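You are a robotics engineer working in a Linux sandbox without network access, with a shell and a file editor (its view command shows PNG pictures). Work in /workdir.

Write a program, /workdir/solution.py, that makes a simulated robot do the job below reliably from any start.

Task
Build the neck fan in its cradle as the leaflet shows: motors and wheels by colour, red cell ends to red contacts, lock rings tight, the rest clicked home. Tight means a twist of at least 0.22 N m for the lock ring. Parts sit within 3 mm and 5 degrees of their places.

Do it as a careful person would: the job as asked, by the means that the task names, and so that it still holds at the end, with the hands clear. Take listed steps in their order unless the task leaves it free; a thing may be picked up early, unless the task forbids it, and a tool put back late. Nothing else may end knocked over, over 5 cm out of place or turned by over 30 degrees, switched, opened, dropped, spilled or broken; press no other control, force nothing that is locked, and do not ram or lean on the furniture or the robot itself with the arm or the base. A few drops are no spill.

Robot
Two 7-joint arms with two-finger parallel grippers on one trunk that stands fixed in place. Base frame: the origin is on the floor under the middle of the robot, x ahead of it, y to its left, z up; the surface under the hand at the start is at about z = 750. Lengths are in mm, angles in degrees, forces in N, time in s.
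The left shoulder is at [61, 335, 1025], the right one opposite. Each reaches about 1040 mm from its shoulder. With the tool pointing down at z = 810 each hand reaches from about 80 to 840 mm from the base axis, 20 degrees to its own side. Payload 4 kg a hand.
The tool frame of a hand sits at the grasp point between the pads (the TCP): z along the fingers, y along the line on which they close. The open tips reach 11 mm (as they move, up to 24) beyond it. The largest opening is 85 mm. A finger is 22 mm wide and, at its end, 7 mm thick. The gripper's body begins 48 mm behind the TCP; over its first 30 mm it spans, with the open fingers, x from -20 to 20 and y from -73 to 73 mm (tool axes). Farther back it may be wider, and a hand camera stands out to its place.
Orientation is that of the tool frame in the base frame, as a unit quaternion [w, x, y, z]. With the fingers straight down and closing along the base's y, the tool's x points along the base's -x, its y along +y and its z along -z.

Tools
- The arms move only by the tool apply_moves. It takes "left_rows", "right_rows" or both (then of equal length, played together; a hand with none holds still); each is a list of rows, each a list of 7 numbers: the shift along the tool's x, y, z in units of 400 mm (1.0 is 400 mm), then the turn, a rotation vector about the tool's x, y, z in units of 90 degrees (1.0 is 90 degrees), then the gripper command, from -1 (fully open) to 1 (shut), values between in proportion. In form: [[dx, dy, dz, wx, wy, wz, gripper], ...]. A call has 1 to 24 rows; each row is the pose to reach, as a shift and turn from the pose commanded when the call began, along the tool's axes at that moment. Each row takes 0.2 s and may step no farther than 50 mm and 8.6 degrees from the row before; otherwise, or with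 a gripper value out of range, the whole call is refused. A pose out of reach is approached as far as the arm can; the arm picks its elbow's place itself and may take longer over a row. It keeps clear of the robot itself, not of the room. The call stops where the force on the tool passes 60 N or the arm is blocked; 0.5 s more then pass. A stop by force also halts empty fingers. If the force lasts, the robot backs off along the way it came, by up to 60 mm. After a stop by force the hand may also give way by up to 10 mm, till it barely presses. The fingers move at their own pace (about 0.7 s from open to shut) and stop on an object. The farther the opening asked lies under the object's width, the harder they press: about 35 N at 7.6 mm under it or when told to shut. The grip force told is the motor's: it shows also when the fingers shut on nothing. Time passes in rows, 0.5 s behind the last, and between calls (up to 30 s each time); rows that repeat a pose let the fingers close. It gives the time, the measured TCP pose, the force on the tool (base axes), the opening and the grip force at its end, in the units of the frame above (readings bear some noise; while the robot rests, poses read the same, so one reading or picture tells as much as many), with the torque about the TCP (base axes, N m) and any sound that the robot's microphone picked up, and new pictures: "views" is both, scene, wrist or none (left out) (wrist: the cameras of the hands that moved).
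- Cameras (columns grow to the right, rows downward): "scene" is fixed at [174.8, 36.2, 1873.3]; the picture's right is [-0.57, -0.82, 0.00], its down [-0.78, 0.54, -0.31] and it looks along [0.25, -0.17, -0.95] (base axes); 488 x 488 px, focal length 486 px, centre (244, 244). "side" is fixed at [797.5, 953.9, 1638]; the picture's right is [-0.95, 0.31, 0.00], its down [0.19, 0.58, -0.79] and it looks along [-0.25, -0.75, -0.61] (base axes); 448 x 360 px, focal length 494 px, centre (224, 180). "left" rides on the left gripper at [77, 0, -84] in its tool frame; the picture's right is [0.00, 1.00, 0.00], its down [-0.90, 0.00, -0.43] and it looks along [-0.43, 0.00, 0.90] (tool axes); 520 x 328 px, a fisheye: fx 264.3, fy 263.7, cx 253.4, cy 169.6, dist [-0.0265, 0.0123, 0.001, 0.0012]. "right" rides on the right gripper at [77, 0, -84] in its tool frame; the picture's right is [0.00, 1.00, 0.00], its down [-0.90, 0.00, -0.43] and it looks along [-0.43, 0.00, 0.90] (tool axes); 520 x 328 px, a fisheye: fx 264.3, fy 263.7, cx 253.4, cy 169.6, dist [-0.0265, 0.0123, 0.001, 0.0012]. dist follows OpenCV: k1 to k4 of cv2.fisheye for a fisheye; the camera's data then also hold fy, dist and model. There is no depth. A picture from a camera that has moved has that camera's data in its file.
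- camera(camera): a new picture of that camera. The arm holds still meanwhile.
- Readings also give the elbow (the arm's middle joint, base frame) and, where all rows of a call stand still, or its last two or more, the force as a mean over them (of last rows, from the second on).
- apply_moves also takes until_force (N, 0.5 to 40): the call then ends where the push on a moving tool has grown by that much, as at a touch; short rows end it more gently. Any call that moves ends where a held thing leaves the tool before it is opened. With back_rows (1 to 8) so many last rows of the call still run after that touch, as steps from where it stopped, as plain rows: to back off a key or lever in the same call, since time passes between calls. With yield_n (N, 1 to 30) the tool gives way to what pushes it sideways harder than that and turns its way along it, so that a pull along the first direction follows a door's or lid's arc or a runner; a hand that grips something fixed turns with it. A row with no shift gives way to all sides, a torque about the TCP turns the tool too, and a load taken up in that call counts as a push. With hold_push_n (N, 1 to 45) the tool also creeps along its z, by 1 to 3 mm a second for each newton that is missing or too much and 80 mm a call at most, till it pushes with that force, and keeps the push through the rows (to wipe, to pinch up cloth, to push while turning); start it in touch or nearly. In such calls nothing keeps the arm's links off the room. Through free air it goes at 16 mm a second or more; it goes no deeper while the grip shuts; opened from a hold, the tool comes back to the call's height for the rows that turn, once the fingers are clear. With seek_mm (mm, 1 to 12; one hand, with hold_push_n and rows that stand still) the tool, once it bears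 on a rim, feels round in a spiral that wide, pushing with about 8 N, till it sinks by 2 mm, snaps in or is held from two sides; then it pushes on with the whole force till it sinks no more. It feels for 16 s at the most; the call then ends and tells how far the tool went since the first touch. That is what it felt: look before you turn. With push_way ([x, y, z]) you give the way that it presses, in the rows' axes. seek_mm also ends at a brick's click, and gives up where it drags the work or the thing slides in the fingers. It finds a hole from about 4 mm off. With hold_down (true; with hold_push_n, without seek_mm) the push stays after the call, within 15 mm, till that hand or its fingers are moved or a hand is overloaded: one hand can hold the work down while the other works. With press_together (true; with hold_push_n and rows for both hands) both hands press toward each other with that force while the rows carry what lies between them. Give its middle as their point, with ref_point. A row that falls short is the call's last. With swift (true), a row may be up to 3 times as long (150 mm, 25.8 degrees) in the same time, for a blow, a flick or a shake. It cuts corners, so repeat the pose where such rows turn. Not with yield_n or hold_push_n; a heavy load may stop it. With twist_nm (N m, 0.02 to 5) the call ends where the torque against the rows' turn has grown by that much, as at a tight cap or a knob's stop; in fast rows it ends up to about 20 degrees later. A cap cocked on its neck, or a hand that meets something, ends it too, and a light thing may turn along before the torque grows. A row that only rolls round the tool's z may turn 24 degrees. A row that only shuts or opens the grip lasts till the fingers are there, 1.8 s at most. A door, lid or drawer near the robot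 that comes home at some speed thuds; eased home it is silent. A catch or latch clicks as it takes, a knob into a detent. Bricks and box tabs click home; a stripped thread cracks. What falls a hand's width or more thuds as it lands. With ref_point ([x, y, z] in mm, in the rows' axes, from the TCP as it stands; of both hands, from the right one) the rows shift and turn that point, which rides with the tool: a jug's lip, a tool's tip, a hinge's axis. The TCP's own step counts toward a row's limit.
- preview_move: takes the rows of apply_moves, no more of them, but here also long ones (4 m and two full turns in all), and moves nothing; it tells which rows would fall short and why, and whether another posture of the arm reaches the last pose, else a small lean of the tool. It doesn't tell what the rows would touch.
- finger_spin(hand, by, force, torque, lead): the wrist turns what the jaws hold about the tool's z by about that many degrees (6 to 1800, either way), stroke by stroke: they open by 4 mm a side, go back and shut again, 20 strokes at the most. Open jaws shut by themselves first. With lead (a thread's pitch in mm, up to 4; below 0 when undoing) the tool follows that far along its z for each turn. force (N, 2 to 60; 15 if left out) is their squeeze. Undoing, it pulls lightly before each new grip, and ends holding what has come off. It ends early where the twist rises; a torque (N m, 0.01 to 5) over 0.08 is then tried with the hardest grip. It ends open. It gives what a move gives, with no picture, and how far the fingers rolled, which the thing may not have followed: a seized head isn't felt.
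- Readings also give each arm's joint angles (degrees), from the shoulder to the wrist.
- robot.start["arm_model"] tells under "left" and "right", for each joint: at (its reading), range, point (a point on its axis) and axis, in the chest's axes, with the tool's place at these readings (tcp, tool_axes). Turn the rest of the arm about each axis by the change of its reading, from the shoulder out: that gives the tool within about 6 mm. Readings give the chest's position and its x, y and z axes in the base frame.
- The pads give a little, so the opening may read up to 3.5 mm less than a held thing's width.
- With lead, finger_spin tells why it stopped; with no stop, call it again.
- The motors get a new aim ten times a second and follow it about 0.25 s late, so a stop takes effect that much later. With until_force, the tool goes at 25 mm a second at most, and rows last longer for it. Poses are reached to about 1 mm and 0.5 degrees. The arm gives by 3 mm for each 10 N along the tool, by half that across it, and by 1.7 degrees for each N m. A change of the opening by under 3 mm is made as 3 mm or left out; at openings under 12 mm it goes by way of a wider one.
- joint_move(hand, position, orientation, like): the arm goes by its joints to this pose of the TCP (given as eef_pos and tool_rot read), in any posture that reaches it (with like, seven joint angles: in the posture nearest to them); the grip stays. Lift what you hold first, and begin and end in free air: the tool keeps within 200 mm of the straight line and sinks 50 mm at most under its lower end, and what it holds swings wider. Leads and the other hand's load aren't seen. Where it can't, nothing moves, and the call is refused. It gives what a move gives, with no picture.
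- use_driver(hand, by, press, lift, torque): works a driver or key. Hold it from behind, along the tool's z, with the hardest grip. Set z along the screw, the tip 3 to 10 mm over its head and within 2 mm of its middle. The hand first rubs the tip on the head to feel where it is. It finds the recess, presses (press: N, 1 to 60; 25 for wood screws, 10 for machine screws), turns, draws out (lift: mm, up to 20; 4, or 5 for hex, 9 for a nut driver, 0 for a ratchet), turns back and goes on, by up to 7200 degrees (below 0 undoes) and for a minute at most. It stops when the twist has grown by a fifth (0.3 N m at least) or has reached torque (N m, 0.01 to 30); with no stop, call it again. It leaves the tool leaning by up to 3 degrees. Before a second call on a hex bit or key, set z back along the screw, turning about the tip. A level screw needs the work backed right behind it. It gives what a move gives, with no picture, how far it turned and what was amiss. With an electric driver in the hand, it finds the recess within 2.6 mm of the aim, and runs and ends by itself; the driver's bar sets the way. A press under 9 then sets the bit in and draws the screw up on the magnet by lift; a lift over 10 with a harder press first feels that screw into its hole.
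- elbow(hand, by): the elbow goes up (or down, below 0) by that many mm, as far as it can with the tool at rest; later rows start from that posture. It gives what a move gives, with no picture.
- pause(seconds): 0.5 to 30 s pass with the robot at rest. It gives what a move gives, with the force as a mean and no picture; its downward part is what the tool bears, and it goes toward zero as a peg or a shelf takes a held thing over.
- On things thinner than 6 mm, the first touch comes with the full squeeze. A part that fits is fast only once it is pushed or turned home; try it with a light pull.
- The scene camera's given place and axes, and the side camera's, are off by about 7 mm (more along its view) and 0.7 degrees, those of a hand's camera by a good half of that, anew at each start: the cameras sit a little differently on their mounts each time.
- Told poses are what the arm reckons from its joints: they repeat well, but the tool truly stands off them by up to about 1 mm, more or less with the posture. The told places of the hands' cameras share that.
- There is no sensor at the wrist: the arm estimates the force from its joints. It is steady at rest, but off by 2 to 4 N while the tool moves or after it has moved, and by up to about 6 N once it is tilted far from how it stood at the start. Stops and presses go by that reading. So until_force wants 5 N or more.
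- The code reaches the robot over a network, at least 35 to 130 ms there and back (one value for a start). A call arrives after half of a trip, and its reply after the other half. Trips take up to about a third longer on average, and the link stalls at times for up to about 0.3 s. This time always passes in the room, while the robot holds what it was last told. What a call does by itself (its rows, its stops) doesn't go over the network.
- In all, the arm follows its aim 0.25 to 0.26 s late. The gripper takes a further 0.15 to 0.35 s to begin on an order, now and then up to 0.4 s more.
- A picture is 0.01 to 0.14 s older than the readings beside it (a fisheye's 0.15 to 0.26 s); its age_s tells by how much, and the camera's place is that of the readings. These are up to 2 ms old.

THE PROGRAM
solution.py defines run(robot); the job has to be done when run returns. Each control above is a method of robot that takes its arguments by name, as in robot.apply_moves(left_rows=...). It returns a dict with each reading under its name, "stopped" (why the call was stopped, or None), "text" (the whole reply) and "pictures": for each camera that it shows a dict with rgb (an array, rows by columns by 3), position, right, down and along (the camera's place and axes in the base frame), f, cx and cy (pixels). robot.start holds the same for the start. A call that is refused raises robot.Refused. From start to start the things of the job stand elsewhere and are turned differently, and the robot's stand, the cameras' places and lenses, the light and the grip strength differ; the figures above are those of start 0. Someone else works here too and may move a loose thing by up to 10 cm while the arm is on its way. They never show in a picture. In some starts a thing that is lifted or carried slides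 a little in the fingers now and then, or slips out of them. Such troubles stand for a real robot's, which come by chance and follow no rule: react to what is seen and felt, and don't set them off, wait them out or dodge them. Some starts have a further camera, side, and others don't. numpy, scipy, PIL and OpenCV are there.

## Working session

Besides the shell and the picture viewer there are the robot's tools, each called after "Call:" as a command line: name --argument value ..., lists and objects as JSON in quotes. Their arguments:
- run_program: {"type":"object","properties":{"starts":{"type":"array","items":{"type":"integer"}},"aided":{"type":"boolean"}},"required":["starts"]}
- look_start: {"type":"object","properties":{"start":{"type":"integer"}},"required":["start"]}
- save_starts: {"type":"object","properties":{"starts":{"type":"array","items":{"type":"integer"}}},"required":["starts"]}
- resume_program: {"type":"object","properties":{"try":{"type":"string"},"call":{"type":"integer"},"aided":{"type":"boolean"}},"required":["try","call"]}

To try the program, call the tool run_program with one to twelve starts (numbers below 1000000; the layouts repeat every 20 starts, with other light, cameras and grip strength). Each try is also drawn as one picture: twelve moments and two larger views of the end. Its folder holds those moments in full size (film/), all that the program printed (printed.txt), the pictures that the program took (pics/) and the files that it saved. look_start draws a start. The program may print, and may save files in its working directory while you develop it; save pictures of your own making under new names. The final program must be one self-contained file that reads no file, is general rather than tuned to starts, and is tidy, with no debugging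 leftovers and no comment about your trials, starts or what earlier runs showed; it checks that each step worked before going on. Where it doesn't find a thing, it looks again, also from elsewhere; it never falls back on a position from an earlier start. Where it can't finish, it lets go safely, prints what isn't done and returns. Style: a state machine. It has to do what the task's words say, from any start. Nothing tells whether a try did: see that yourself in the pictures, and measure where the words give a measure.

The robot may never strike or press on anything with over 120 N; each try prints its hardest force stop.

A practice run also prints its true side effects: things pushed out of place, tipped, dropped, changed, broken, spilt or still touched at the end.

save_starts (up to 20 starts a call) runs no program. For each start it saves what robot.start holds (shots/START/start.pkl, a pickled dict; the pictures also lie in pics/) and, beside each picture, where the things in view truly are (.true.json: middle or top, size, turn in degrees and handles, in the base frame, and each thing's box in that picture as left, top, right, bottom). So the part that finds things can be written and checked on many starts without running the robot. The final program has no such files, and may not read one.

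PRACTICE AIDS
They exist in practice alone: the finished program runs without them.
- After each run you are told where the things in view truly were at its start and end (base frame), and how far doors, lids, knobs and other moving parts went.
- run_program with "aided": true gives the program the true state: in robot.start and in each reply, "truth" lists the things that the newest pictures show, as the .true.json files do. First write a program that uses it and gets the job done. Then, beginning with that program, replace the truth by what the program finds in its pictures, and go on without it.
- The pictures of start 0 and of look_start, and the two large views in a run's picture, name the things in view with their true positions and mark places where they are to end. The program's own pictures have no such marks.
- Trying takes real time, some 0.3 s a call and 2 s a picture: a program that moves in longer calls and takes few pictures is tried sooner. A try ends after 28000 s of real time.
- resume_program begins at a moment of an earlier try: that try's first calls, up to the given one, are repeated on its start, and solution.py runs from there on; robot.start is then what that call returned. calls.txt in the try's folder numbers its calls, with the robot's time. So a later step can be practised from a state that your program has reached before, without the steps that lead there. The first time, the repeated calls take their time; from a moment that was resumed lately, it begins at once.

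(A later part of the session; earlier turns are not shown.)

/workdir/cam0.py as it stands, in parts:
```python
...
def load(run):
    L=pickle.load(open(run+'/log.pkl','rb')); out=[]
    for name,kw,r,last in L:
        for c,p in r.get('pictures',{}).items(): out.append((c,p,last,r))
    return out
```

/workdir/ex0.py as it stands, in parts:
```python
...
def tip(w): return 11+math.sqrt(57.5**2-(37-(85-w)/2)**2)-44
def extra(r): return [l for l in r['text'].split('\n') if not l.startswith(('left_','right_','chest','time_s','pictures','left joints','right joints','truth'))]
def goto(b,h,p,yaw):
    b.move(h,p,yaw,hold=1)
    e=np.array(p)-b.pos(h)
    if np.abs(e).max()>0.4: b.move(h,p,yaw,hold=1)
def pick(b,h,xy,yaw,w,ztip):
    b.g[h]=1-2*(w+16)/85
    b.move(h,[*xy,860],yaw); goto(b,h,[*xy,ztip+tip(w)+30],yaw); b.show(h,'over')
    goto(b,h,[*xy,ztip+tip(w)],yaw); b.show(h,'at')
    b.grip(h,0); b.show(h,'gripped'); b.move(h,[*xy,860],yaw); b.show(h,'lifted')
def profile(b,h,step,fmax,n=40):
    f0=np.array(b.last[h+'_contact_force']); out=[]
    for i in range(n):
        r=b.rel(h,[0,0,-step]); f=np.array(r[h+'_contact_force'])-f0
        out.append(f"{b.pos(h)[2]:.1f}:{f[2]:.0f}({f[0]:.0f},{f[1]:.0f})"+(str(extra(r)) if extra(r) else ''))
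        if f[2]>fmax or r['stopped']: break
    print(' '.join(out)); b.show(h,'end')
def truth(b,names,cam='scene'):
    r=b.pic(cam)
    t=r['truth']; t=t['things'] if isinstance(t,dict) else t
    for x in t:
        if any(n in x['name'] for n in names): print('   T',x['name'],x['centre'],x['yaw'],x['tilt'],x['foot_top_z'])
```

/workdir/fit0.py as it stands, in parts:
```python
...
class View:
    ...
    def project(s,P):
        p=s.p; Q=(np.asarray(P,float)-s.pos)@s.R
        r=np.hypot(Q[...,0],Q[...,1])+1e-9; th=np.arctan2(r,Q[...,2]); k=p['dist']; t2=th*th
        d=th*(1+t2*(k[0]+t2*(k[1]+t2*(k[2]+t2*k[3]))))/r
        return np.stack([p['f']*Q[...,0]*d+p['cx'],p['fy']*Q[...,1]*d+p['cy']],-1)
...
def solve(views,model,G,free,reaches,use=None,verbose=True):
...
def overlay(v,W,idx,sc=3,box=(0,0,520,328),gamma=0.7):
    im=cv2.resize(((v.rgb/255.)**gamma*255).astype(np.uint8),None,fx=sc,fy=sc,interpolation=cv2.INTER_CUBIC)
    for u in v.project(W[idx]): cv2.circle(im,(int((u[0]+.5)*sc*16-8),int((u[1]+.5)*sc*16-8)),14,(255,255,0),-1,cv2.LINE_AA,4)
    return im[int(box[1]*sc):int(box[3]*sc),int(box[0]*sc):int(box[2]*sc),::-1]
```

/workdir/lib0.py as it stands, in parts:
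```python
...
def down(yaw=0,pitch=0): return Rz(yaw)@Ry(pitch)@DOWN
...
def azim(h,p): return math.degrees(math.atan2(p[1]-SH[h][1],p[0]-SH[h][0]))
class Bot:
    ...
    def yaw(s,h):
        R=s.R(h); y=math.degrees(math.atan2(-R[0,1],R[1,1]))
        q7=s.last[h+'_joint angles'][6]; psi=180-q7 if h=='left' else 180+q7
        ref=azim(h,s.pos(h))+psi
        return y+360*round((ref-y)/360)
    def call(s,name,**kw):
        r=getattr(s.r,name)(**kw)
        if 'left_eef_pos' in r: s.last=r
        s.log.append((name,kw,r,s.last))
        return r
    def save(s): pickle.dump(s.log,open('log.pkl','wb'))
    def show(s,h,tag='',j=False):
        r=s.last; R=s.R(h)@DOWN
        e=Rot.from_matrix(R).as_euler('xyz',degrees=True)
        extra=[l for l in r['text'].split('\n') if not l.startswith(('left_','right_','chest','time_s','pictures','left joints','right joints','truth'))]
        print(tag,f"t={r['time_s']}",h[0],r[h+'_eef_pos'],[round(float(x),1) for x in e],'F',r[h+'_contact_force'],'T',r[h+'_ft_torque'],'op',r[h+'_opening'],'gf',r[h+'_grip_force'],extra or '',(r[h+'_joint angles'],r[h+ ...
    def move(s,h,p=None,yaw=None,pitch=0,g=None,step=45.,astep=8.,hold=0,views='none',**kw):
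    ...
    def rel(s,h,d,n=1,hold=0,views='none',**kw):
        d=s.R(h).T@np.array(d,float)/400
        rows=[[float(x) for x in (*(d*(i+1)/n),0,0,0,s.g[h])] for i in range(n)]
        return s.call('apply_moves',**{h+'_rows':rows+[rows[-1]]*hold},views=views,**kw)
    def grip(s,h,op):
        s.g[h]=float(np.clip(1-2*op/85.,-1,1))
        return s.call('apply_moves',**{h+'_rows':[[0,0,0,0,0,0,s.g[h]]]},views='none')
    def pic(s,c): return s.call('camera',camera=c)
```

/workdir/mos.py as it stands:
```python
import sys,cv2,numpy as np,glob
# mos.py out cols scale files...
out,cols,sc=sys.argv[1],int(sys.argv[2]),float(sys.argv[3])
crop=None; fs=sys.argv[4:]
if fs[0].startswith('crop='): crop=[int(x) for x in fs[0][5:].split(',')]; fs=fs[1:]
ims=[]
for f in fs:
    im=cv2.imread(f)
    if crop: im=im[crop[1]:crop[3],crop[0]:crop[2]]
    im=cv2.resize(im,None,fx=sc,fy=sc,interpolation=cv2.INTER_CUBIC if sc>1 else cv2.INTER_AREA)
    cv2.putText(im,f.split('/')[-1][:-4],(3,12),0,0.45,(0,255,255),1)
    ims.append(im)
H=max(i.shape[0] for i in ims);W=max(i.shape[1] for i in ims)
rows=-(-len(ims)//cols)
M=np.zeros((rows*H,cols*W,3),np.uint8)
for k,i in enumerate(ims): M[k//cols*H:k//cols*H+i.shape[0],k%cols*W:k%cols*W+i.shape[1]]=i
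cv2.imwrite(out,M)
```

Call:
resume_program --try "006_start4" --call 120 --aided true

```text
start 4: the program ran to its end; ended at 190 s after 34 calls; force stops 0; side effects: none; picture: runs/007_start4/film.png
truly, at the start (base frame, mm): intake grille middle [332.0, -283.0, 759.0], turned 144.0 degrees; intake grille middle [352.0, 13.0, 759.0], turned 127.0 degrees; red motor middle [411.0, -54.0, 761.0], turned -29.0 degrees; blue motor middle [387.0, 135.0, 761.0], turned 42.0 degrees; red blower wheel middle [552.0, -316.0, 761.0], turned -157.0 degrees; blue blower wheel middle [426.0, 225.0, 761.0], turned -45.0 degrees; lock ring middle [672.0, -445.0, 758.0], turned -151.0 degrees; lock ring middle [553.0, 373.0, 758.0], turned 162.0 degrees; battery cell middle [535.0, -186.0, 759.0], turned 96.0 degrees; battery cell middle [581.0, 163.0, 761.0], turned 49.0 degrees; arm cover middle [653.0, -317.0, 759.0], turned -79.0 degrees; arm cover middle [704.0, 330.0, 759.0], turned -127.0 degrees; switch board middle [407.0, 463.0, 764.0], turned 99.0 degrees; switch cover middle [388.0, -149.0, 759.0], turned -40.0 degrees; cell rest middle [560.0, -215.0, 754.0], turned 0.0 degrees; neck band middle [550.0, -29.0, 772.0], turned 0.0 degrees
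truly, at the end (base frame, mm): intake grille middle [482.0, -125.0, 792.0], turned 139.0 degrees; intake grille middle [352.0, 13.0, 759.0], turned 127.0 degrees; red motor middle [482.0, -125.0, 780.0], turned -31.0 degrees; blue motor middle [387.0, 135.0, 761.0], turned 42.0 degrees; red blower wheel middle [482.0, -125.0, 786.0], turned -162.0 degrees; blue blower wheel middle [426.0, 225.0, 761.0], turned -45.0 degrees; lock ring middle [482.0, -125.0, 787.0], turned -129.0 degrees; lock ring middle [553.0, 373.0, 758.0], turned 162.0 degrees; battery cell middle [535.0, -186.0, 759.0], turned 96.0 degrees; battery cell middle [581.0, 163.0, 761.0], turned 49.0 degrees; arm cover middle [653.0, -317.0, 759.0], turned -79.0 degrees; arm cover middle [704.0, 330.0, 759.0], turned -127.0 degrees; switch board middle [407.0, 463.0, 764.0], turned 99.0 degrees; switch cover middle [388.0, -149.0, 759.0], turned -40.0 degrees; neck band middle [550.0, -29.0, 772.0], turned 0.0 degrees; cell rest middle [560.0, -215.0, 754.0], turned 0.0 degrees
, 0.03] op 73.9 gf 0.0  
gripped t=111.9 r [672.4, -445.1, 775.6] [0.0, -0.3, -90.1] F [0.0, -0.3, 1.9] T [0.05, 0.15, 0.18] op 57.9 gf 41.4  
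lifted t=112.9 r [671.4, -445.4, 859.7] [0.1, 0.2, -90.2] F [-1.5, 1.9, -0.3] T [-0.26, -0.28, 0.1] op 57.9 gf 42.1  
bottom = z - 24.5
813.0:-1(-0,1) 813.0:-1(-0,1) 812.1:-0(-0,3) 810.9:-0(-1,2) 809.7:-2(1,0) 808.5:-2(1,-0) 808.5:0(2,-1) 808.5:3(1,-1) 808.5:4(1,-2) 808.5:6(0,-2)
end t=126.7 r [482.3, -125.3, 808.5] [-0.0, -0.2, -59.7] F [-0.2, -2.3, 7.8] T [-0.1, -0.2, 0.05] op 57.9 gf 41.5  
dict_keys(['stopped', 'text', 'time_s', 'left_eef_pos', 'left_tool_rot', 'left_contact_force', 'left_ft_torque', 'left_opening', 'left_grip_force', 'left_joint angles', 'left_elbow', 'right_eef_pos', 'right_tool_rot', 'right_contact_force', 'right_ft_torque', 'right_opening', 'right_grip_force', 'right_joint angles', 'right_elbow', "right joints allow a turn about the tool's z of", 'chest position', 'chest axes', 'truth', 'pictures'])
turn t=128.0 r [481.9, -125.4, 808.4] [-0.0, -0.2, -83.7] F [0.1, -1.3, 5.4] T [-0.11, -0.11, 0.14] op 57.9 gf 41.7  
turn t=129.1 r [481.4, -125.2, 808.4] [-0.0, -0.3, -107.6] F [-2.5, -3.5, 4.0] T [0.03, -0.35, 0.25] op 57.9 gf 41.3  
turn t=130.3 r [481.1, -125.0, 808.3] [0.0, -0.3, -131.9] F [-3.1, 0.1, 3.8] T [-0.43, -0.39, 0.35] op 57.9 gf 41.4  
turn t=131.5 r [480.9, -124.9, 808.1] [-0.0, -0.2, -155.5] F [-2.0, -0.4, 6.0] T [-0.07, -0.23, 0.32] op 57.9 gf 42.0  
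turn t=132.6 r [480.8, -124.5, 807.9] [-0.0, -0.2, -179.7] F [-2.2, 0.5, 4.3] T [-0.4, -0.2, 0.23] op 57.9 gf 41.2  
turn t=133.8 r [480.7, -123.9, 807.6] [0.0, -0.2, 156.3] F [-2.3, 0.3, 4.1] T [-0.34, -0.41, 0.14] op 57.9 gf 41.2  
turn t=135.0 r [480.9, -123.6, 807.4] [-0.0, -0.3, 132.5] F [-1.1, 0.5, 6.2] T [-0.32, -0.04, 0.04] op 57.9 gf 41.3  
turn t=136.2 r [481.0, -123.4, 807.4] [0.1, -0.2, 115.8] F [-0.7, -0.5, -0.8] T [0.04, -0.21, 0.35] op 57.9 gf 41.2 ['stopped in row 2 (right hand): the torque grew by the amount asked; the commanded pose is now the measured one'] 
   T lock ring [482.0, -125.0, 790.0] 55.0 0 [782.0, 798.0]
   T lock ring [553.0, 373.0, 758.0] 162.0 0 [750.0, 766.0]
spin t=190.1 r [481.2, -124.5, 805.0] [-0.7, -0.1, 169.0] F [-1.1, 1.7, 0.8] T [-0.27, -0.22, 0.21] op 72.0 gf 0.0 ['fingers rolled: 519.0', 'strokes: 6', 'stopped: the twist at the wrist rose to the torque asked for'] 
   T lock ring [482.0, -125.0, 787.0] -129.0 0 [779.0, 795.0]
   T lock ring [553.0, 373.0, 758.0] 162.0 0 [750.0, 766.0]
```

```bash
cd /workdir; cat > solution.py <<'E'
import sys; sys.path.insert(0,'/workdir')
from ex0 import *
def run(robot):
    b=Bot(robot); h='right'; pod=(481.7,-124.7)
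    b.move(h,[*pod,806],-90); goto(b,h,[*pod,805],-90); b.grip(h,0); b.show(h)
    out=[]
    for i in range(30):
        r=b.call('apply_moves',right_rows=[[0,0,0,0,0,3/90,1]]*3,views='none')
        out.append(f"{b.yaw(h):.1f}:{r['right_ft_torque'][2]}"+(str(extra(r)) if extra(r) else ''))
        if i%10==9: truth(b,['lock','band'],h)
    print(' '.join(out))
    b.grip(h,70); b.move(h,[*pod,860],-90)
    tr=lambda s:(549.7+s*68,-28.6-12)
    # cell
    pick(b,h,(535,-186),6+180,18,755.5); tz=b.log[-3][3]['right_eef_pos'][2]-750; print('tz',tz)
    b.move(h,[*tr(-1),860],90); goto(b,h,[*tr(-1),785+tz],90); b.pic(h)
    goto(b,h,[*tr(-1),776+tz],90); profile(b,h,1.5,30); b.pic(h); b.rel(h,[0,0,10]); b.grip(h,22); b.show(h); b.move(h,[*tr(-1),850],90); truth(b,['cell'],h)
    b.save()
E
```

```text
(no output)
```

Call:
resume_program --try "007_start4" --call 153 --aided true

```text
start 4: the program ran to its end; ended at 272 s after 74 calls; force stops 0; side effects: none; picture: runs/008_start4/film.png
truly, at the start (base frame, mm): intake grille middle [332.0, -283.0, 759.0], turned 144.0 degrees; intake grille middle [352.0, 13.0, 759.0], turned 127.0 degrees; red motor middle [411.0, -54.0, 761.0], turned -29.0 degrees; blue motor middle [387.0, 135.0, 761.0], turned 42.0 degrees; red blower wheel middle [552.0, -316.0, 761.0], turned -157.0 degrees; blue blower wheel middle [426.0, 225.0, 761.0], turned -45.0 degrees; lock ring middle [672.0, -445.0, 758.0], turned -151.0 degrees; lock ring middle [553.0, 373.0, 758.0], turned 162.0 degrees; battery cell middle [535.0, -186.0, 759.0], turned 96.0 degrees; battery cell middle [581.0, 163.0, 761.0], turned 49.0 degrees; arm cover middle [653.0, -317.0, 759.0], turned -79.0 degrees; arm cover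 middle [704.0, 330.0, 759.0], turned -127.0 degrees; switch board middle [407.0, 463.0, 764.0], turned 99.0 degrees; switch cover middle [388.0, -149.0, 759.0], turned -40.0 degrees; cell rest middle [560.0, -215.0, 754.0], turned 0.0 degrees; neck band middle [550.0, -29.0, 772.0], turned 0.0 degrees
truly, at the end (base frame, mm): intake grille middle [482.0, -125.0, 792.0], turned 138.0 degrees; intake grille middle [352.0, 13.0, 759.0], turned 127.0 degrees; blue motor middle [387.0, 135.0, 761.0], turned 42.0 degrees; red blower wheel middle [482.0, -124.0, 786.0], turned -162.0 degrees; blue blower wheel middle [426.0, 225.0, 761.0], turned -45.0 degrees; lock ring middle [482.0, -124.0, 787.0], turned -141.0 degrees; lock ring middle [553.0, 373.0, 758.0], turned 162.0 degrees; battery cell middle [482.0, -40.0, 772.0], turned 0.0 degrees; battery cell middle [581.0, 163.0, 761.0], turned 49.0 degrees; arm cover middle [653.0, -317.0, 759.0], turned -79.0 degrees; arm cover middle [704.0, 330.0, 759.0], turned -127.0 degrees; switch board middle [407.0, 463.0, 764.0], turned 99.0 degrees; switch cover middle [388.0, -149.0, 759.0], turned -40.0 degrees; neck band middle [550.0, -29.0, 772.0], turned 0.0 degrees; cell rest middle [560.0, -216.0, 754.0], turned 0.0 degrees; cell rest middle [532.0, 203.0, 754.0], turned -14.0 degrees
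 t=196.0 r [481.9, -124.3, 805.2] [0.1, 0.2, -89.8] F [-0.8, 1.5, 0.1] T [-0.14, -0.18, 0.06] op 57.9 gf 41.5  
   T lock ring [482.0, -124.0, 788.0] -139.0 0 [780.0, 796.0]
   T lock ring [553.0, 373.0, 758.0] 162.0 0 [750.0, 766.0]
   T neck band [550.0, -29.0, 772.0] 0.0 0 [758.0, 787.0]
   T lock ring [482.0, -124.0, 788.0] -140.0 0 [780.0, 796.0]
   T lock ring [553.0, 373.0, 758.0] 162.0 0 [750.0, 766.0]
   T neck band [550.0, -29.0, 772.0] 0.0 0 [758.0, 787.0]
   T lock ring [482.0, -124.0, 787.0] -141.0 0 [779.0, 795.0]
   T lock ring [553.0, 373.0, 758.0] 162.0 0 [750.0, 766.0]
   T neck band [550.0, -29.0, 772.0] 0.0 0 [758.0, 786.0]
267.6:0.3 264.7:0.42 261.8:0.55 259.2:0.93 256.4:0.67 253.6:0.98 250.6:1.17 247.2:0.98 244.1:0.63 241.1:0.74 237.8:0.75 234.7:0.48 232.0:0.88 229.7:1.44 226.7:1.17 223.3:0.77 220.1:0.99 216.8:0.82 213.5:0.44 210.6:0.58 208.2:0.93 205.8:1.11 202.4:0.67 199.2:0.58 196.3:0.47 193.0:0.28 189.6:0.19 186.8:0.22 184.6:0.89 181.8:0.99
over t=243.0 r [535.2, -185.8, 810.3] [-0.1, 0.0, -174.3] F [-1.4, -0.3, 0.1] T [-0.18, -0.33, 0.02] op 33.9 gf 0.1  
at t=244.9 r [535.9, -185.3, 781.6] [0.0, 0.2, -173.9] F [-1.6, 0.2, 7.2] T [-0.2, -0.2, 0.16] op 33.9 gf 0.1  
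gripped t=246.1 r [536.4, -186.5, 782.9] [0.0, 0.6, -173.9] F [-2.1, -0.2, 9.1] T [-0.29, -0.48, 0.09] op 17.9 gf 41.5  
lifted t=247.0 r [533.9, -186.1, 855.3] [0.2, -0.4, -173.9] F [-0.8, 1.0, -0.9] T [-0.09, -0.25, 0.21] op 17.9 gf 42.1  
tz 31.600000000000023
806.1:0(-1,-1) 804.1:0(-0,-1) 803.5:1(-1,-1) 802.1:2(-1,-0) 801.8:4(-1,-1) 801.5:6(-2,-0) 800.9:8(-3,-0) 798.4:6(-1,0) 796.9:6(-1,0)['heard: snap'] 796.2:8(-2,0) 796.2:10(-2,-0) 796.1:14(-3,-1) 796.0:16(-4,-1) 796.0:18(-4,-1) 795.7:22(-5,-2) 795.7:24(-6,-2) 795.6:27(-7,-3) 795.6:29(-7,-4) 795.5:33(-8,-4)
end t=267.6 r [482.1, -41.2, 795.5] [-0.0, 0.2, 89.7] F [-9.7, -7.2, 32.1] T [-0.57, -0.14, 0.04] op 17.9 gf 41.4  
 t=270.6 r [482.0, -41.0, 796.5] [0.1, 0.1, 89.8] F [-0.3, 2.9, -1.1] T [-0.36, -0.15, 0.07] op 21.6 gf 0.1  
   T battery cell [482.0, -40.0, 772.0] 0.0 1 [763.0, 781.0]
   T battery cell [581.0, 163.0, 761.0] 49.0 8 [749.0, 773.0]
   T cell rest [560.0, -216.0, 754.0] 0.0 0 [750.0, 758.0]
   T cell rest [532.0, 203.0, 754.0] -14.0 0 [750.0, 758.0]
```

```bash
cd /workdir
cat > solution.py <<'E'
import sys; sys.path.insert(0,'/workdir')
from ex0 import *
def run(robot):
    b=Bot(robot); h='right'
    def part(name,xy,yaw,w,ztip,tgt,tyaw,zbot,fmax=32,step=1.5):
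        pick(b,h,xy,yaw,w,ztip); tz=b.log[-3][3][h+'_eef_pos'][2]-750 if False else ztip+tip(w)-750; print('tz',tz)
        b.move(h,[*tgt,860],tyaw); goto(b,h,[*tgt,792+tz],tyaw); b.pic(h)
        goto(b,h,[*tgt,zbot+tz],tyaw); profile(b,h,step,fmax); b.pic(h); b.rel(h,[0,0,10]); b.grip(h,w+5); b.move(h,[*tgt,850],tyaw); truth(b,[name],h)
    part('arm cover',(653,-317),-79,34,759,(481.7,-40.7),-90,775)
    h='left'; b.move('right',[400,-400,950],-90)
    part('switch board',(407,463),99,18,759,(550,79),180,778,step=2)
    b.move('left',[350,450,1000],90); h='right'
    part('switch cover',(388,-149),-40,34,759,(549.7,79.3),180,781)
    b.save()
E
```

```text
(no output)
```

Call:
resume_program --try "008_start4" --call 226 --aided true

```text
start 4: the program ran to its end; ended at 376 s after 99 calls; force stops 0; side effects: none; picture: runs/009_start4/film.png
truly, at the start (base frame, mm): intake grille middle [332.0, -283.0, 759.0], turned 144.0 degrees; intake grille middle [352.0, 13.0, 759.0], turned 127.0 degrees; red motor middle [411.0, -54.0, 761.0], turned -29.0 degrees; blue motor middle [387.0, 135.0, 761.0], turned 42.0 degrees; red blower wheel middle [552.0, -316.0, 761.0], turned -157.0 degrees; blue blower wheel middle [426.0, 225.0, 761.0], turned -45.0 degrees; lock ring middle [672.0, -445.0, 758.0], turned -151.0 degrees; lock ring middle [553.0, 373.0, 758.0], turned 162.0 degrees; battery cell middle [535.0, -186.0, 759.0], turned 96.0 degrees; battery cell middle [581.0, 163.0, 761.0], turned 49.0 degrees; arm cover middle [653.0, -317.0, 759.0], turned -79.0 degrees; arm cover middle [704.0, 330.0, 759.0], turned -127.0 degrees; switch board middle [407.0, 463.0, 764.0], turned 99.0 degrees; switch cover middle [388.0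, -149.0, 759.0], turned -40.0 degrees; cell rest middle [560.0, -215.0, 754.0], turned 0.0 degrees; neck band middle [550.0, -29.0, 772.0], turned 0.0 degrees
truly, at the end (base frame, mm): intake grille middle [482.0, -125.0, 792.0], turned 138.0 degrees; intake grille middle [352.0, 13.0, 759.0], turned 127.0 degrees; blue motor middle [387.0, 135.0, 761.0], turned 42.0 degrees; red blower wheel middle [482.0, -125.0, 786.0], turned -162.0 degrees; blue blower wheel middle [426.0, 225.0, 761.0], turned -45.0 degrees; lock ring middle [482.0, -125.0, 787.0], turned -141.0 degrees; lock ring middle [553.0, 373.0, 758.0], turned 162.0 degrees; battery cell middle [482.0, -41.0, 772.0], turned 0.0 degrees; battery cell middle [581.0, 163.0, 761.0], turned 49.0 degrees; arm cover middle [659.0, -316.0, 759.0], turned -80.0 degrees; arm cover middle [704.0, 330.0, 759.0], turned -127.0 degrees; switch board middle [551.0, 79.0, 780.0], turned 180.0 degrees; switch cover middle [365.0, -101.0, 759.0], turned -39.0 degrees; neck band middle [550.0, -29.0, 772.0], turned 0.0 degrees; cell rest middle [532.0, 203.0, 754.0], turned -14.0 degrees; neck fan leaflet middle [789.0, -47.0, 883.0], turned -96.0 degrees
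gf 7.8  
lifted t=288.1 r [651.8, -318.2, 841.6] [-0.3, 0.4, -78.7] F [-3.0, 0.9, -1.5] T [-0.27, -0.51, 0.01] op 0.0 gf 16.4 ['stopped in row 2 (right hand): the held thing left the tool; the commanded pose is now the measured one'] 
tz 32.338264084013076
805.3:0(-0,-0) 805.2:2(-1,-0) 805.0:6(-1,-1) 804.9:8(-2,-2) 804.9:10(-2,-2) 804.8:13(-3,-3) 805.0:15(-4,-3) 805.0:19(-5,-4) 804.9:21(-5,-4) 804.9:24(-6,-5) 804.9:26(-7,-5) 804.8:28(-7,-6) 804.8:31(-8,-7) 804.8:34(-9,-7)
end t=303.6 r [482.8, -40.2, 804.8] [0.2, -0.1, -90.0] F [-11.3, -5.2, 33.9] T [-0.47, -0.33, 0.1] op 0.0 gf 31.2  
   T arm cover [659.0, -316.0, 759.0] -80.0 0 [750.0, 769.0]
   T arm cover [704.0, 330.0, 759.0] -127.0 0 [750.0, 769.0]
over t=314.1 l [407.5, 463.7, 813.2] [0.0, 0.2, 99.2] F [1.1, -0.5, -0.5] T [0.1, 0.08, -0.2] op 33.6 gf 0.0  
at t=315.1 l [407.1, 463.0, 783.4] [-0.0, -0.2, 99.1] F [0.8, -1.1, -0.2] T [0.24, 0.0, -0.08] op 33.6 gf 0.1  
gripped t=316.4 l [407.2, 462.9, 783.8] [-0.0, -0.2, 98.9] F [0.9, -0.9, 0.2] T [0.21, 0.06, -0.05] op 16.0 gf 41.7  
lifted t=317.4 l [406.8, 462.9, 859.5] [-0.1, -0.2, 98.9] F [0.3, -1.2, -3.2] T [0.36, -0.08, 0.02] op 16.0 gf 41.5  
tz 33.393379409126965
810.2:1(0,-0) 807.9:1(0,-1) 805.8:1(0,-0) 803.2:1(0,-0) 802.4:1(0,-1) 800.9:3(1,-0) 800.8:7(-1,0) 800.8:10(-2,1) 800.8:14(-3,1) 800.7:17(-4,2) 800.7:20(-5,3) 800.7:24(-6,3) 800.7:27(-7,4) 800.7:31(-8,5) 800.7:34(-10,5)
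end t=335.2 l [550.3, 78.6, 800.7] [0.1, -0.1, 179.9] F [-10.3, 4.7, 33.8] T [0.39, 0.34, 0.06] op 16.0 gf 42.1  
   T switch board [551.0, 79.0, 781.0] 180.0 0 [767.0, 795.0]
over t=347.3 r [387.4, -148.9, 812.4] [-0.1, -0.0, -39.9] F [-0.7, 2.1, -0.8] T [-0.35, -0.14, 0.2] op 49.9 gf 0.0  
at t=349.2 r [387.8, -149.3, 782.2] [-0.1, 0.3, -39.9] F [-0.5, 0.2, -0.1] T [-0.19, -0.16, 0.18] op 49.9 gf 0.1  
gripped t=350.8 r [387.9, -149.3, 782.3] [-0.1, 0.3, -39.9] F [-0.5, 0.2, -0.1] T [-0.18, -0.16, 0.18] op 0.0 gf 25.3  
lifted t=352.5 r [388.4, -148.9, 859.9] [0.0, 0.3, -39.9] F [-1.3, 0.8, -0.9] T [-0.27, -0.34, 0.0] op 0.0 gf 25.5  
tz 32.338264084013076
818.5:3(-1,-1) 818.5:5(-2,-1) 818.5:8(-2,-2) 818.5:9(-3,-2) 818.5:12(-4,-4) 818.4:14(-4,-4) 818.4:16(-5,-5) 818.4:18(-6,-5) 818.4:21(-7,-6) 818.4:22(-7,-6) 818.4:25(-8,-7) 818.4:27(-9,-8) 818.3:29(-10,-9) 818.3:31(-10,-9) 818.3:34(-12,-10)
end t=371.9 r [550.9, 79.8, 818.3] [-0.3, 0.6, 179.8] F [-13.7, -9.3, 47.8] T [-0.82, 0.1, 0.05] op 0.0 gf 31.7  
   T switch cover [365.0, -101.0, 759.0] -39.0 0 [750.0, 769.0]
```

```bash
cd /workdir; head -5 runs/009_start4/printed.txt | cut -c1-400; cat runs/009_start4/calls.txt | sed -n '1,2p;$p'; cat > solution.py <<'E'
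import sys; sys.path.insert(0,'/workdir')
from ex0 import *
def run(robot):
    b=Bot(robot); h='right'
    def where(name,near):
        b.move(h,[*near,900],-90 if h=='right' else 90); r=b.pic(h); t=r['truth']; t=t['things'] if isinstance(t,dict) else t
        return min([x for x in t if x['name']==name],key=lambda x:np.hypot(x['centre'][0]-near[0],x['centre'][1]-near[1]))
    def part(name,xy,dyaw,w,ztip,tgt,tyaw,zbot,fmax=32,step=1.5):
        for k in range(3):
            t=where(name,xy); xy=t['centre'][:2]; yaw=t['yaw']+dyaw
            if not 50<(yaw-azim(h,xy))%360<310: yaw+=180
            pick(b,h,xy,yaw,w,ztip); tz=ztip+tip(w)-750; print('tz',tz)
            if b.last[h+'_opening']>w-4: break
        b.move(h,[*tgt,860],tyaw); goto(b,h,[*tgt,792+tz],tyaw); b.pic(h)
        goto(b,h,[*tgt,zbot+tz],tyaw); profile(b,h,step,fmax); b.pic(h); b.rel(h,[0,0,10]); b.grip(h,w+5); b.move(h,[*tgt,850],tyaw); truth(b,[name],h)
    part('arm cover',(653,-317),90,34,759,(481.7,-40.7),-90,775,40)
    h='left'; b.move('right',[400,-400,950],-90)
    part('switch board',(407,463),0,16,759,(549.6,79),180,775,45,step=2)
    b.move('left',[350,450,1000],90); h='right'
    part('switch cover',(388,-149),0,34,759,(549.7,79.3),180,783,40)
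    b.save()
E
```

```text
over t=279.7 r [652.6, -316.8, 812.9] [0.1, 0.1, -78.9] F [-0.5, -0.3, -2.1] T [-0.03, -0.38, 0.21] op 49.6 gf 0.0  
at t=281.6 r [654.4, -316.7, 789.2] [0.1, -0.1, -79.0] F [-4.7, -0.2, 22.1] T [-0.23, -0.01, 0.15] op 51.2 gf 5.3  
gripped t=287.1 r [654.4, -317.3, 792.5] [0.6, -0.2, -79.1] F [-7.9, 0.3, 26.5] T [-0.42, -0.36, 0.03] op 0.0 gf 7.8  
lifted t=288.1 r [651.8, -318.2, 841.6] [-0.3, 0.4, -78.7] F [-3.0, 0.9, -1.5] T [-0.27, -0.51, 0.01] op 0.0 gf 16.4 ['stopped in row 2 (right hand): the held thing left the tool; the commanded pose is now the measured one'] 
tz 32.338264084013076
1 3.0 s apply_moves
2 6.0 s apply_moves
325 375.7 s camera
```

Call:
resume_program --try "008_start4" --call 226 --aided true

```text
start 4: the program ran to its end; ended at 409 s after 141 calls; force stops 0; side effects: none; picture: runs/010_start4/film.png
truly, at the start (base frame, mm): intake grille middle [332.0, -283.0, 759.0], turned 144.0 degrees; intake grille middle [352.0, 13.0, 759.0], turned 127.0 degrees; red motor middle [411.0, -54.0, 761.0], turned -29.0 degrees; blue motor middle [387.0, 135.0, 761.0], turned 42.0 degrees; red blower wheel middle [552.0, -316.0, 761.0], turned -157.0 degrees; blue blower wheel middle [426.0, 225.0, 761.0], turned -45.0 degrees; lock ring middle [672.0, -445.0, 758.0], turned -151.0 degrees; lock ring middle [553.0, 373.0, 758.0], turned 162.0 degrees; battery cell middle [535.0, -186.0, 759.0], turned 96.0 degrees; battery cell middle [581.0, 163.0, 761.0], turned 49.0 degrees; arm cover middle [653.0, -317.0, 759.0], turned -79.0 degrees; arm cover middle [704.0, 330.0, 759.0], turned -127.0 degrees; switch board middle [407.0, 463.0, 764.0], turned 99.0 degrees; switch cover middle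 [388.0, -149.0, 759.0], turned -40.0 degrees; cell rest middle [560.0, -215.0, 754.0], turned 0.0 degrees; neck band middle [550.0, -29.0, 772.0], turned 0.0 degrees
truly, at the end (base frame, mm): intake grille middle [482.0, -125.0, 792.0], turned 138.0 degrees; intake grille middle [352.0, 13.0, 759.0], turned 127.0 degrees; blue motor middle [387.0, 135.0, 761.0], turned 42.0 degrees; red blower wheel middle [482.0, -124.0, 786.0], turned -162.0 degrees; blue blower wheel middle [426.0, 225.0, 761.0], turned -45.0 degrees; lock ring middle [482.0, -124.0, 787.0], turned -141.0 degrees; lock ring middle [553.0, 373.0, 758.0], turned 162.0 degrees; battery cell middle [581.0, 163.0, 761.0], turned 49.0 degrees; arm cover middle [482.0, -40.0, 776.0], turned 0.0 degrees; arm cover middle [704.0, 330.0, 759.0], turned -127.0 degrees; switch board middle [551.0, 79.0, 781.0], turned 180.0 degrees; switch cover middle [551.0, 79.0, 781.0], turned 180.0 degrees; neck band middle [550.0, -29.0, 772.0], turned 0.0 degrees; cell rest middle [532.0, 203.0, 754.0], turned -14.0 degrees; neck fan leaflet middle [789.0, -47.0, 883.0], turned -96.0 degrees; cell rest middle [560.0, -216.0, 754.0], turned 0.0 degrees
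.0, -0.8, 0.3] T [0.21, 0.39, -0.19] op 32.0 gf 0.1  
at t=322.8 l [406.4, 462.9, 783.5] [0.0, 0.0, 99.4] F [1.8, 0.5, 0.1] T [0.13, 0.16, -0.02] op 32.0 gf 0.0  
gripped t=324.0 l [406.4, 463.0, 783.6] [0.0, 0.0, 99.4] F [1.9, 0.2, 0.3] T [0.17, 0.17, -0.05] op 16.0 gf 42.2  
lifted t=324.9 l [406.9, 462.8, 859.9] [0.0, 0.0, 98.8] F [1.7, 0.1, 0.0] T [0.02, 0.13, 0.06] op 16.0 gf 41.9  
tz 33.445626465380315
805.9:0(-0,-0) 803.8:1(-1,-0) 802.8:1(-2,0) 800.8:2(-1,0) 800.8:5(-2,1) 800.8:8(-3,1) 800.7:12(-4,2) 800.7:15(-5,3) 800.7:19(-6,3) 800.7:22(-8,4) 800.7:25(-9,4) 800.7:29(-10,5) 800.7:32(-11,6) 800.7:36(-12,6) 800.6:39(-13,7) 800.6:42(-14,8) 800.6:46(-15,8)
end t=344.6 l [550.0, 78.6, 800.6] [0.0, 0.0, 179.9] F [-14.1, 9.5, 45.3] T [0.02, 0.48, -0.11] op 16.0 gf 41.3  
   T switch board [551.0, 79.0, 781.0] 180.0 0 [767.0, 795.0]
over t=358.1 r [388.1, -148.9, 812.4] [-0.2, -0.2, -39.7] F [-1.6, 0.3, -0.3] T [-0.16, -0.28, 0.15] op 49.9 gf 0.0  
at t=360.8 r [388.0, -148.4, 782.1] [0.3, -0.1, -40.1] F [-1.4, 0.5, -1.2] T [-0.13, -0.41, 0.19] op 49.9 gf 0.0  
gripped t=362.3 r [388.0, -148.4, 782.2] [0.3, -0.1, -40.1] F [-1.4, 0.4, -1.1] T [-0.13, -0.4, 0.19] op 0.0 gf 32.9  
lifted t=363.3 r [388.0, -149.2, 860.2] [-0.0, 0.1, -40.2] F [0.0, 1.5, -0.9] T [-0.45, -0.06, 0.11] op 0.0 gf 32.7  
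tz 32.338264084013076
over t=369.5 r [364.7, -101.7, 813.0] [0.0, -0.1, -39.0] F [-0.8, 2.1, -1.0] T [-0.4, -0.15, 0.09] op 49.9 gf 0.2  
at t=371.4 r [365.4, -100.9, 782.3] [-0.1, 0.1, -38.9] F [-2.8, 1.6, -0.7] T [-0.14, -0.43, 0.18] op 49.9 gf 0.1  
gripped t=373.0 r [365.4, -100.9, 782.4] [-0.1, 0.1, -38.9] F [-2.9, 1.5, -0.6] T [-0.14, -0.43, 0.18] op 33.9 gf 42.1  
lifted t=374.0 r [365.1, -101.3, 860.2] [0.3, 0.1, -39.0] F [-1.4, 1.1, -1.2] T [-0.34, -0.26, 0.17] op 33.9 gf 42.0  
tz 32.338264084013076
813.7:0(0,-0) 811.4:1(1,-0) 810.0:0(1,-0) 808.7:1(1,-1) 808.0:2(1,-1) 806.1:1(1,-0) 806.0:4(0,-1) 806.0:6(-0,-2) 805.9:7(-1,-2) 805.9:10(-2,-3) 806.1:11(-2,-3) 806.0:13(-2,-2) 806.0:15(-3,-3) 806.0:18(-4,-4) 805.9:19(-4,-4) 805.9:22(-5,-5) 805.9:24(-6,-6) 804.7:24(-6,-7)['heard: snap'] 804.7:26(-6,-7) 804.7:29(-7,-8) 804.7:30(-8,-8) 804.6:33(-9,-9) 804.6:34(-8,-10) 804.3:36(-9,-10) 803.0:37(-9,-11) 802.0:37(-10,-11) 800.6:37(-10,-11) 799.8:38(-9,-11) 799.8:40(-10,-12) 799.8:42(-11,-12)
end t=404.8 r [552.3, 79.7, 799.8] [-0.1, 0.6, 180.0] F [-11.9, -10.8, 42.0] T [-0.7, -0.1, 0.09] op 33.9 gf 41.2  
   T switch cover [551.0, 79.0, 781.0] 180.0 0 [772.0, 791.0]
```

```bash
cd /workdir; head -9 runs/010_start4/printed.txt | cut -c1-800;  P=runs/010_start4/pics; ls $P/*.png | sed 's/.*pics.//' | tr '\n' ' '
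```

```text
over t=281.9 r [652.7, -317.7, 812.5] [-0.2, 0.1, -169.0] F [-0.3, -0.3, -0.1] T [-0.09, -0.09, 0.24] op 49.6 gf 0.1  
at t=283.8 r [653.2, -317.1, 783.0] [0.2, -0.0, -169.0] F [-1.1, 0.8, -1.9] T [-0.2, -0.32, -0.02] op 49.6 gf 0.1  
gripped t=285.0 r [653.2, -317.0, 782.9] [0.2, -0.0, -169.0] F [-1.1, 0.8, -1.9] T [-0.2, -0.32, -0.02] op 33.9 gf 41.4  
lifted t=286.1 r [653.2, -317.4, 860.5] [-0.2, 0.1, -169.0] F [-2.1, 0.2, -0.5] T [-0.27, -0.25, 0.04] op 33.9 gf 41.6  
tz 32.338264084013076
806.7:-1(0,0) 805.0:-0(-0,2) 803.8:-1(0,1) 801.7:-2(2,1) 801.2:-0(2,1) 801.2:3(1,0) 801.2:6(0,-0) 801.1:8(-0,-1) 801.1:10(-1,-1) 801.0:14(-2,-2) 801.0:16(-2,-1) 800.0:16(-1,-1)['heard: snap'] 800.0:19(-3,-3) 800.0:23(-4,-4) 800.0:25(-4,-4) 800.0:28(-5,-5) 800.0:30(-6,-6) 799.9:34(-7,-6) 799.7:36(-7,-7) 798.8:36(-7,-6) 796.9:35(-8,-6) 795.6:36(-7,-5) 794.7:38(-9,-6) 794.6:41(-10,-6)
end t=309.6 r [482.3, -39.2, 794.6] [0.4, 0.1, -89.8] F [-12.1, -5.8, 42.2] T [-0.53, 0.1, 0.04] op 33.9 gf 41.8  
   T arm cover [482.0, -40.0, 776.0] 0.0 0 [767.0, 786.0]
   T arm cover [704.0, 330.0, 759.0] -127.0 0 [750.0, 769.0]
265_right.png 276_right.png 304_right.png 308_right.png 312_left.png 322_left.png 343_left.png 347_left.png 351_right.png 360_right.png 372_right.png 406_right.png 410_right.png 
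```

```bash
cd /workdir
cat > solution.py <<'E'
import sys; sys.path.insert(0,'/workdir')
from ex0 import *
def run(robot):
    b=Bot(robot)
    def where(h,name,near):
        b.move(h,[*near,860],azim(h,near)+180); b.move(h,[*near,812],None,hold=2); r=b.pic(h); t=r['truth']; t=t['things'] if isinstance(t,dict) else t
        b.log.pop()
        return min([x for x in t if x['name']==name],key=lambda x:np.hypot(x['centre'][0]-near[0],x['centre'][1]-near[1]))
    def views(h,name,near):
        t=where(h,name,near); p=t['centre']; a=azim(h,p); print(name,t['centre'],t['yaw']); b.log.append(('part',t,{},None))
        for psi,off,pitch,z in ((180,50,0,806),(260,0,0,806),(180,0,-30,815),(100,10,-20,812),(90,0,0,850)):
            yaw=a+psi; b.move(h,np.array([p[0],p[1],z])-down(yaw)@np.array([off,0,0]),yaw,pitch,hold=3,views='wrist')
        b.move(h,[p[0],p[1],860],a+150)
    b.move('left',[350,450,1000],90); h='right'
    views(h,'red motor',(411,-54)); views(h,'intake grille',(352,13)); views(h,'switch cover',(388,-149)); views(h,'red blower wheel',(552,-316))
    views(h,'arm cover',(653,-317)); views(h,'battery cell',(535,-186))
    b.move(h,[400,-400,1000],-90); h='left'
    views(h,'switch board',(407,463)); views(h,'lock ring',(553,373))
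    b.log.append(('part',{'name':'hand'},{},None))
    b.move('left',[450,150,1000],90); b.move('right',[450,-150,1000],-90)
    b.move('left',[450,130,1000],90,60,hold=2)
    b.move('left',[450,150,1000],-90,-60,hold=2)
    b.move('left',[450,80,1020],-90,-60,hold=2,views='wrist'); b.show('left')
    b.move('right',None,180,hold=2); b.pic('left'); b.pic('side')
    b.save()
E
sed -i "s/    b.move('left',\[450,130,1000\],90,60,hold=2)/    b.move('left',[450,200,1000],-90)/" solution.py
```

```text
(no output)
```

Call:
run_program --starts '[4]' --aided true

```text
start 4: the program ran to its end; ended at 186 s after 83 calls; force stops 0; side effects: none; picture: runs/011_start4/film.png
truly, at the start (base frame, mm): intake grille middle [332.0, -283.0, 759.0], turned 144.0 degrees; intake grille middle [352.0, 13.0, 759.0], turned 127.0 degrees; red motor middle [411.0, -54.0, 761.0], turned -29.0 degrees; blue motor middle [387.0, 135.0, 761.0], turned 42.0 degrees; red blower wheel middle [552.0, -316.0, 761.0], turned -157.0 degrees; blue blower wheel middle [426.0, 225.0, 761.0], turned -45.0 degrees; lock ring middle [672.0, -445.0, 758.0], turned -151.0 degrees; lock ring middle [553.0, 373.0, 758.0], turned 162.0 degrees; battery cell middle [535.0, -186.0, 759.0], turned 96.0 degrees; battery cell middle [581.0, 163.0, 761.0], turned 49.0 degrees; arm cover middle [653.0, -317.0, 759.0], turned -79.0 degrees; arm cover middle [704.0, 330.0, 759.0], turned -127.0 degrees; switch board middle [407.0, 463.0, 764.0], turned 99.0 degrees; switch cover middle [388.0, -149.0, 759.0], turned -40.0 degrees; cell rest middle [560.0, -215.0, 754.0], turned 0.0 degrees; neck band middle [550.0, -29.0, 772.0], turned 0.0 degrees
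truly, at the end (base frame, mm): intake grille middle [332.0, -283.0, 759.0], turned 144.0 degrees; intake grille middle [352.0, 13.0, 759.0], turned 127.0 degrees; red motor middle [411.0, -54.0, 761.0], turned -29.0 degrees; blue motor middle [387.0, 135.0, 761.0], turned 42.0 degrees; red blower wheel middle [552.0, -316.0, 761.0], turned -157.0 degrees; blue blower wheel middle [426.0, 225.0, 761.0], turned -45.0 degrees; lock ring middle [672.0, -445.0, 758.0], turned -151.0 degrees; lock ring middle [553.0, 373.0, 758.0], turned 162.0 degrees; battery cell middle [535.0, -186.0, 759.0], turned 96.0 degrees; battery cell middle [581.0, 163.0, 761.0], turned 49.0 degrees; arm cover middle [653.0, -317.0, 759.0], turned -79.0 degrees; arm cover middle [704.0, 330.0, 759.0], turned -127.0 degrees; switch board middle [407.0, 463.0, 764.0], turned 99.0 degrees; switch cover middle [388.0, -149.0, 759.0], turned -40.0 degrees; neck band middle [550.0, -29.0, 772.0], turned 0.0 degrees; cell rest middle [560.0, -215.0, 754.0], turned 0.0 degrees
red motor [411.0, -54.0, 761.0] -29.0
intake grille [352.0, 13.0, 759.0] 127.0
switch cover [388.0, -149.0, 759.0] -40.0
red blower wheel [552.0, -316.0, 761.0] -157.0
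arm cover [653.0, -317.0, 759.0] -79.0
battery cell [535.0, -186.0, 759.0] 96.0
switch board [407.0, 463.0, 764.0] 99.0
lock ring [553.0, 373.0, 758.0] 162.0
 t=182.4 l [449.5, 79.9, 1020.7] [0.4, -60.0, -90.5] F [1.6, 3.5, 0.0] T [-0.06, 0.35, -0.09] op 85.1 gf 0.1
```

```bash
cd /workdir; P=runs/011_start4/pics; python3 mos.py v/a.png 3 1.25 $(ls $P/*.png | tail -3)
cat > parts0.py <<'E'
from fit0 import *
L=pickle.load(open('runs/011_start4/log.pkl','rb')); groups={}; cur=None
for name,kw,r,last in L:
    if name=='part': cur=groups.setdefault(kw['name'],[kw,[]])
    elif cur:
        for c,p in r.get('pictures',{}).items():
            if c in('left','right'): cur[1].append(View(c,p,last))
GB=pickle.load(open('G1.pkl','rb')); mount={k:v for k,v in GB.items() if k[0] in 'rl' and k[1].isdigit()}
mount['r2']+=0.93; mount['l2']+=0.93
MOD={
'red motor':(lambda g:[('TB',0,0,g['R'],0,g['h'],None,0),('T',0,0,g['r'],g['h'],g['H'],None,0),('T',0,0,g['r2_'],g['H'],g['H2'],None,0)],dict(R=9,h=13,r=8,H=19.7,r2_=6.5,H2=21)),
'red blower wheel':(lambda g:[('TBt',0,0,g['R'],0,g['h'],g['ri'],1.5),('T',0,0,g['r'],0,g['H'],None,0),('T',0,0,g['r2_'],g['H'],g['H2'],None,0)],dict(R=20.3,h=10,ri=18,r=12,H=20.5,r2_=10.5,H2=22)),
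'intake grille':(lambda g:[('TB',0,0,g['R'],0,g['h'],None,0),('T',0,0,g['r'],g['h'],g['H'],None,0)],dict(R=25,h=4,r=21.4,H=18)),
'lock ring':(lambda g:[('TBt',0,0,g['R'],0,g['H'],g['r'],-1)],dict(R=28.7,H=16,r=21.8)),
'arm cover':(lambda g:[('TB',0,0,(g['a'],g['b']),g['z0'],g['H'],None,0)],dict(a=17,b=46,H=18.5,z0=0)),
'switch cover':(lambda g:[('TB',0,0,(g['a'],g['b']),g['z0'],g['H'],None,0),('t',0,0,8,g['H']-2,g['H'],g['r'],0)],dict(a=34,b=17,H=18.5,z0=0,r=6)),
'switch board':(lambda g:[('TB',0,0,(g['a'],g['b']),0,g['h'],None,0),('T',0,0,(g['c'],g['d']),g['h'],g['H'],None,0),('T',0,0,g['r'],g['H'],g['H2'],None,0)],dict(a=25,b=11,h=2.5,c=8,d=8,H=20,r=5,H2=28)),
}
if __name__=='__main__':
    rows=[]
    for n,(m,g0) in MOD.items():
        t,V=groups[n]; G=dict(x=t['centre'][0],y=t['centre'][1],z=750,yaw=t['yaw'],**mount,**g0)
        pose=['x','y']+(['yaw'] if 'a' in g0 else [])
        solve(V,m,G,pose,[4,3],verbose=False)
        obs,r,w,I,Wd=solve(V,m,G,pose+list(g0),[4,3,2,2,1.5],verbose=False)
        print(n,t['centre'],{k:round(float(G[k]),2) for k in pose+list(g0)},round(float(np.median(abs(r))),2))
        row=[]
        for k in (1,2,3):
            v,idx=obs[k][:2]; u=v.project(Wd[0]).mean(0).astype(int); u=np.clip(u,62,[458,266])
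            row.append(cv2.resize(overlay(v,Wd[0],idx,3,(u[0]-62,u[1]-50,u[0]+62,u[1]+50),0.9),(310,250),interpolation=cv2.INTER_AREA))
        rows.append(np.hstack(row[1:]))
    rows.append(rows[0]*0)
    cv2.imwrite('v/b.png',np.vstack([np.hstack(rows[i:i+2]) for i in range(0,8,2)]))
E
python3 parts0.py
```

```text
red motor [411.0, -54.0, 761.0] {'x': 411.44, 'y': -53.67, 'R': 8.52, 'h': 13.07, 'r': 7.44, 'H': 19.43, 'r2_': 5.86, 'H2': 21.18} 0.46
red blower wheel [552.0, -316.0, 761.0] {'x': 552.32, 'y': -315.14, 'R': 20.27, 'h': 10.12, 'ri': 18.16, 'r': 11.81, 'H': 19.77, 'r2_': 9.8, 'H2': 21.93} 0.36
intake grille [352.0, 13.0, 759.0] {'x': 351.79, 'y': 13.47, 'R': 25.04, 'h': 4.14, 'r': 21.4, 'H': 17.24} 0.41
lock ring [553.0, 373.0, 758.0] {'x': 552.5, 'y': 372.51, 'R': 28.88, 'H': 15.05, 'r': 21.86} 0.34
arm cover [653.0, -317.0, 759.0] {'x': 653.21, 'y': -316.94, 'yaw': -79.59, 'a': 16.84, 'b': 45.56, 'H': 17.85, 'z0': 4.75} 0.26
switch cover [388.0, -149.0, 759.0] {'x': 387.98, 'y': -148.74, 'yaw': -40.26, 'a': 33.8, 'b': 16.88, 'H': 18.35, 'z0': 5.55, 'r': 5.39} 0.25
switch board [407.0, 463.0, 764.0] {'x': 406.71, 'y': 462.5, 'yaw': 98.54, 'a': 24.79, 'b': 10.88, 'h': 3.24, 'c': 8.92, 'd': 7.95, 'H': 18.73, 'r': 5.05, 'H2': 25.69} 0.23
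```

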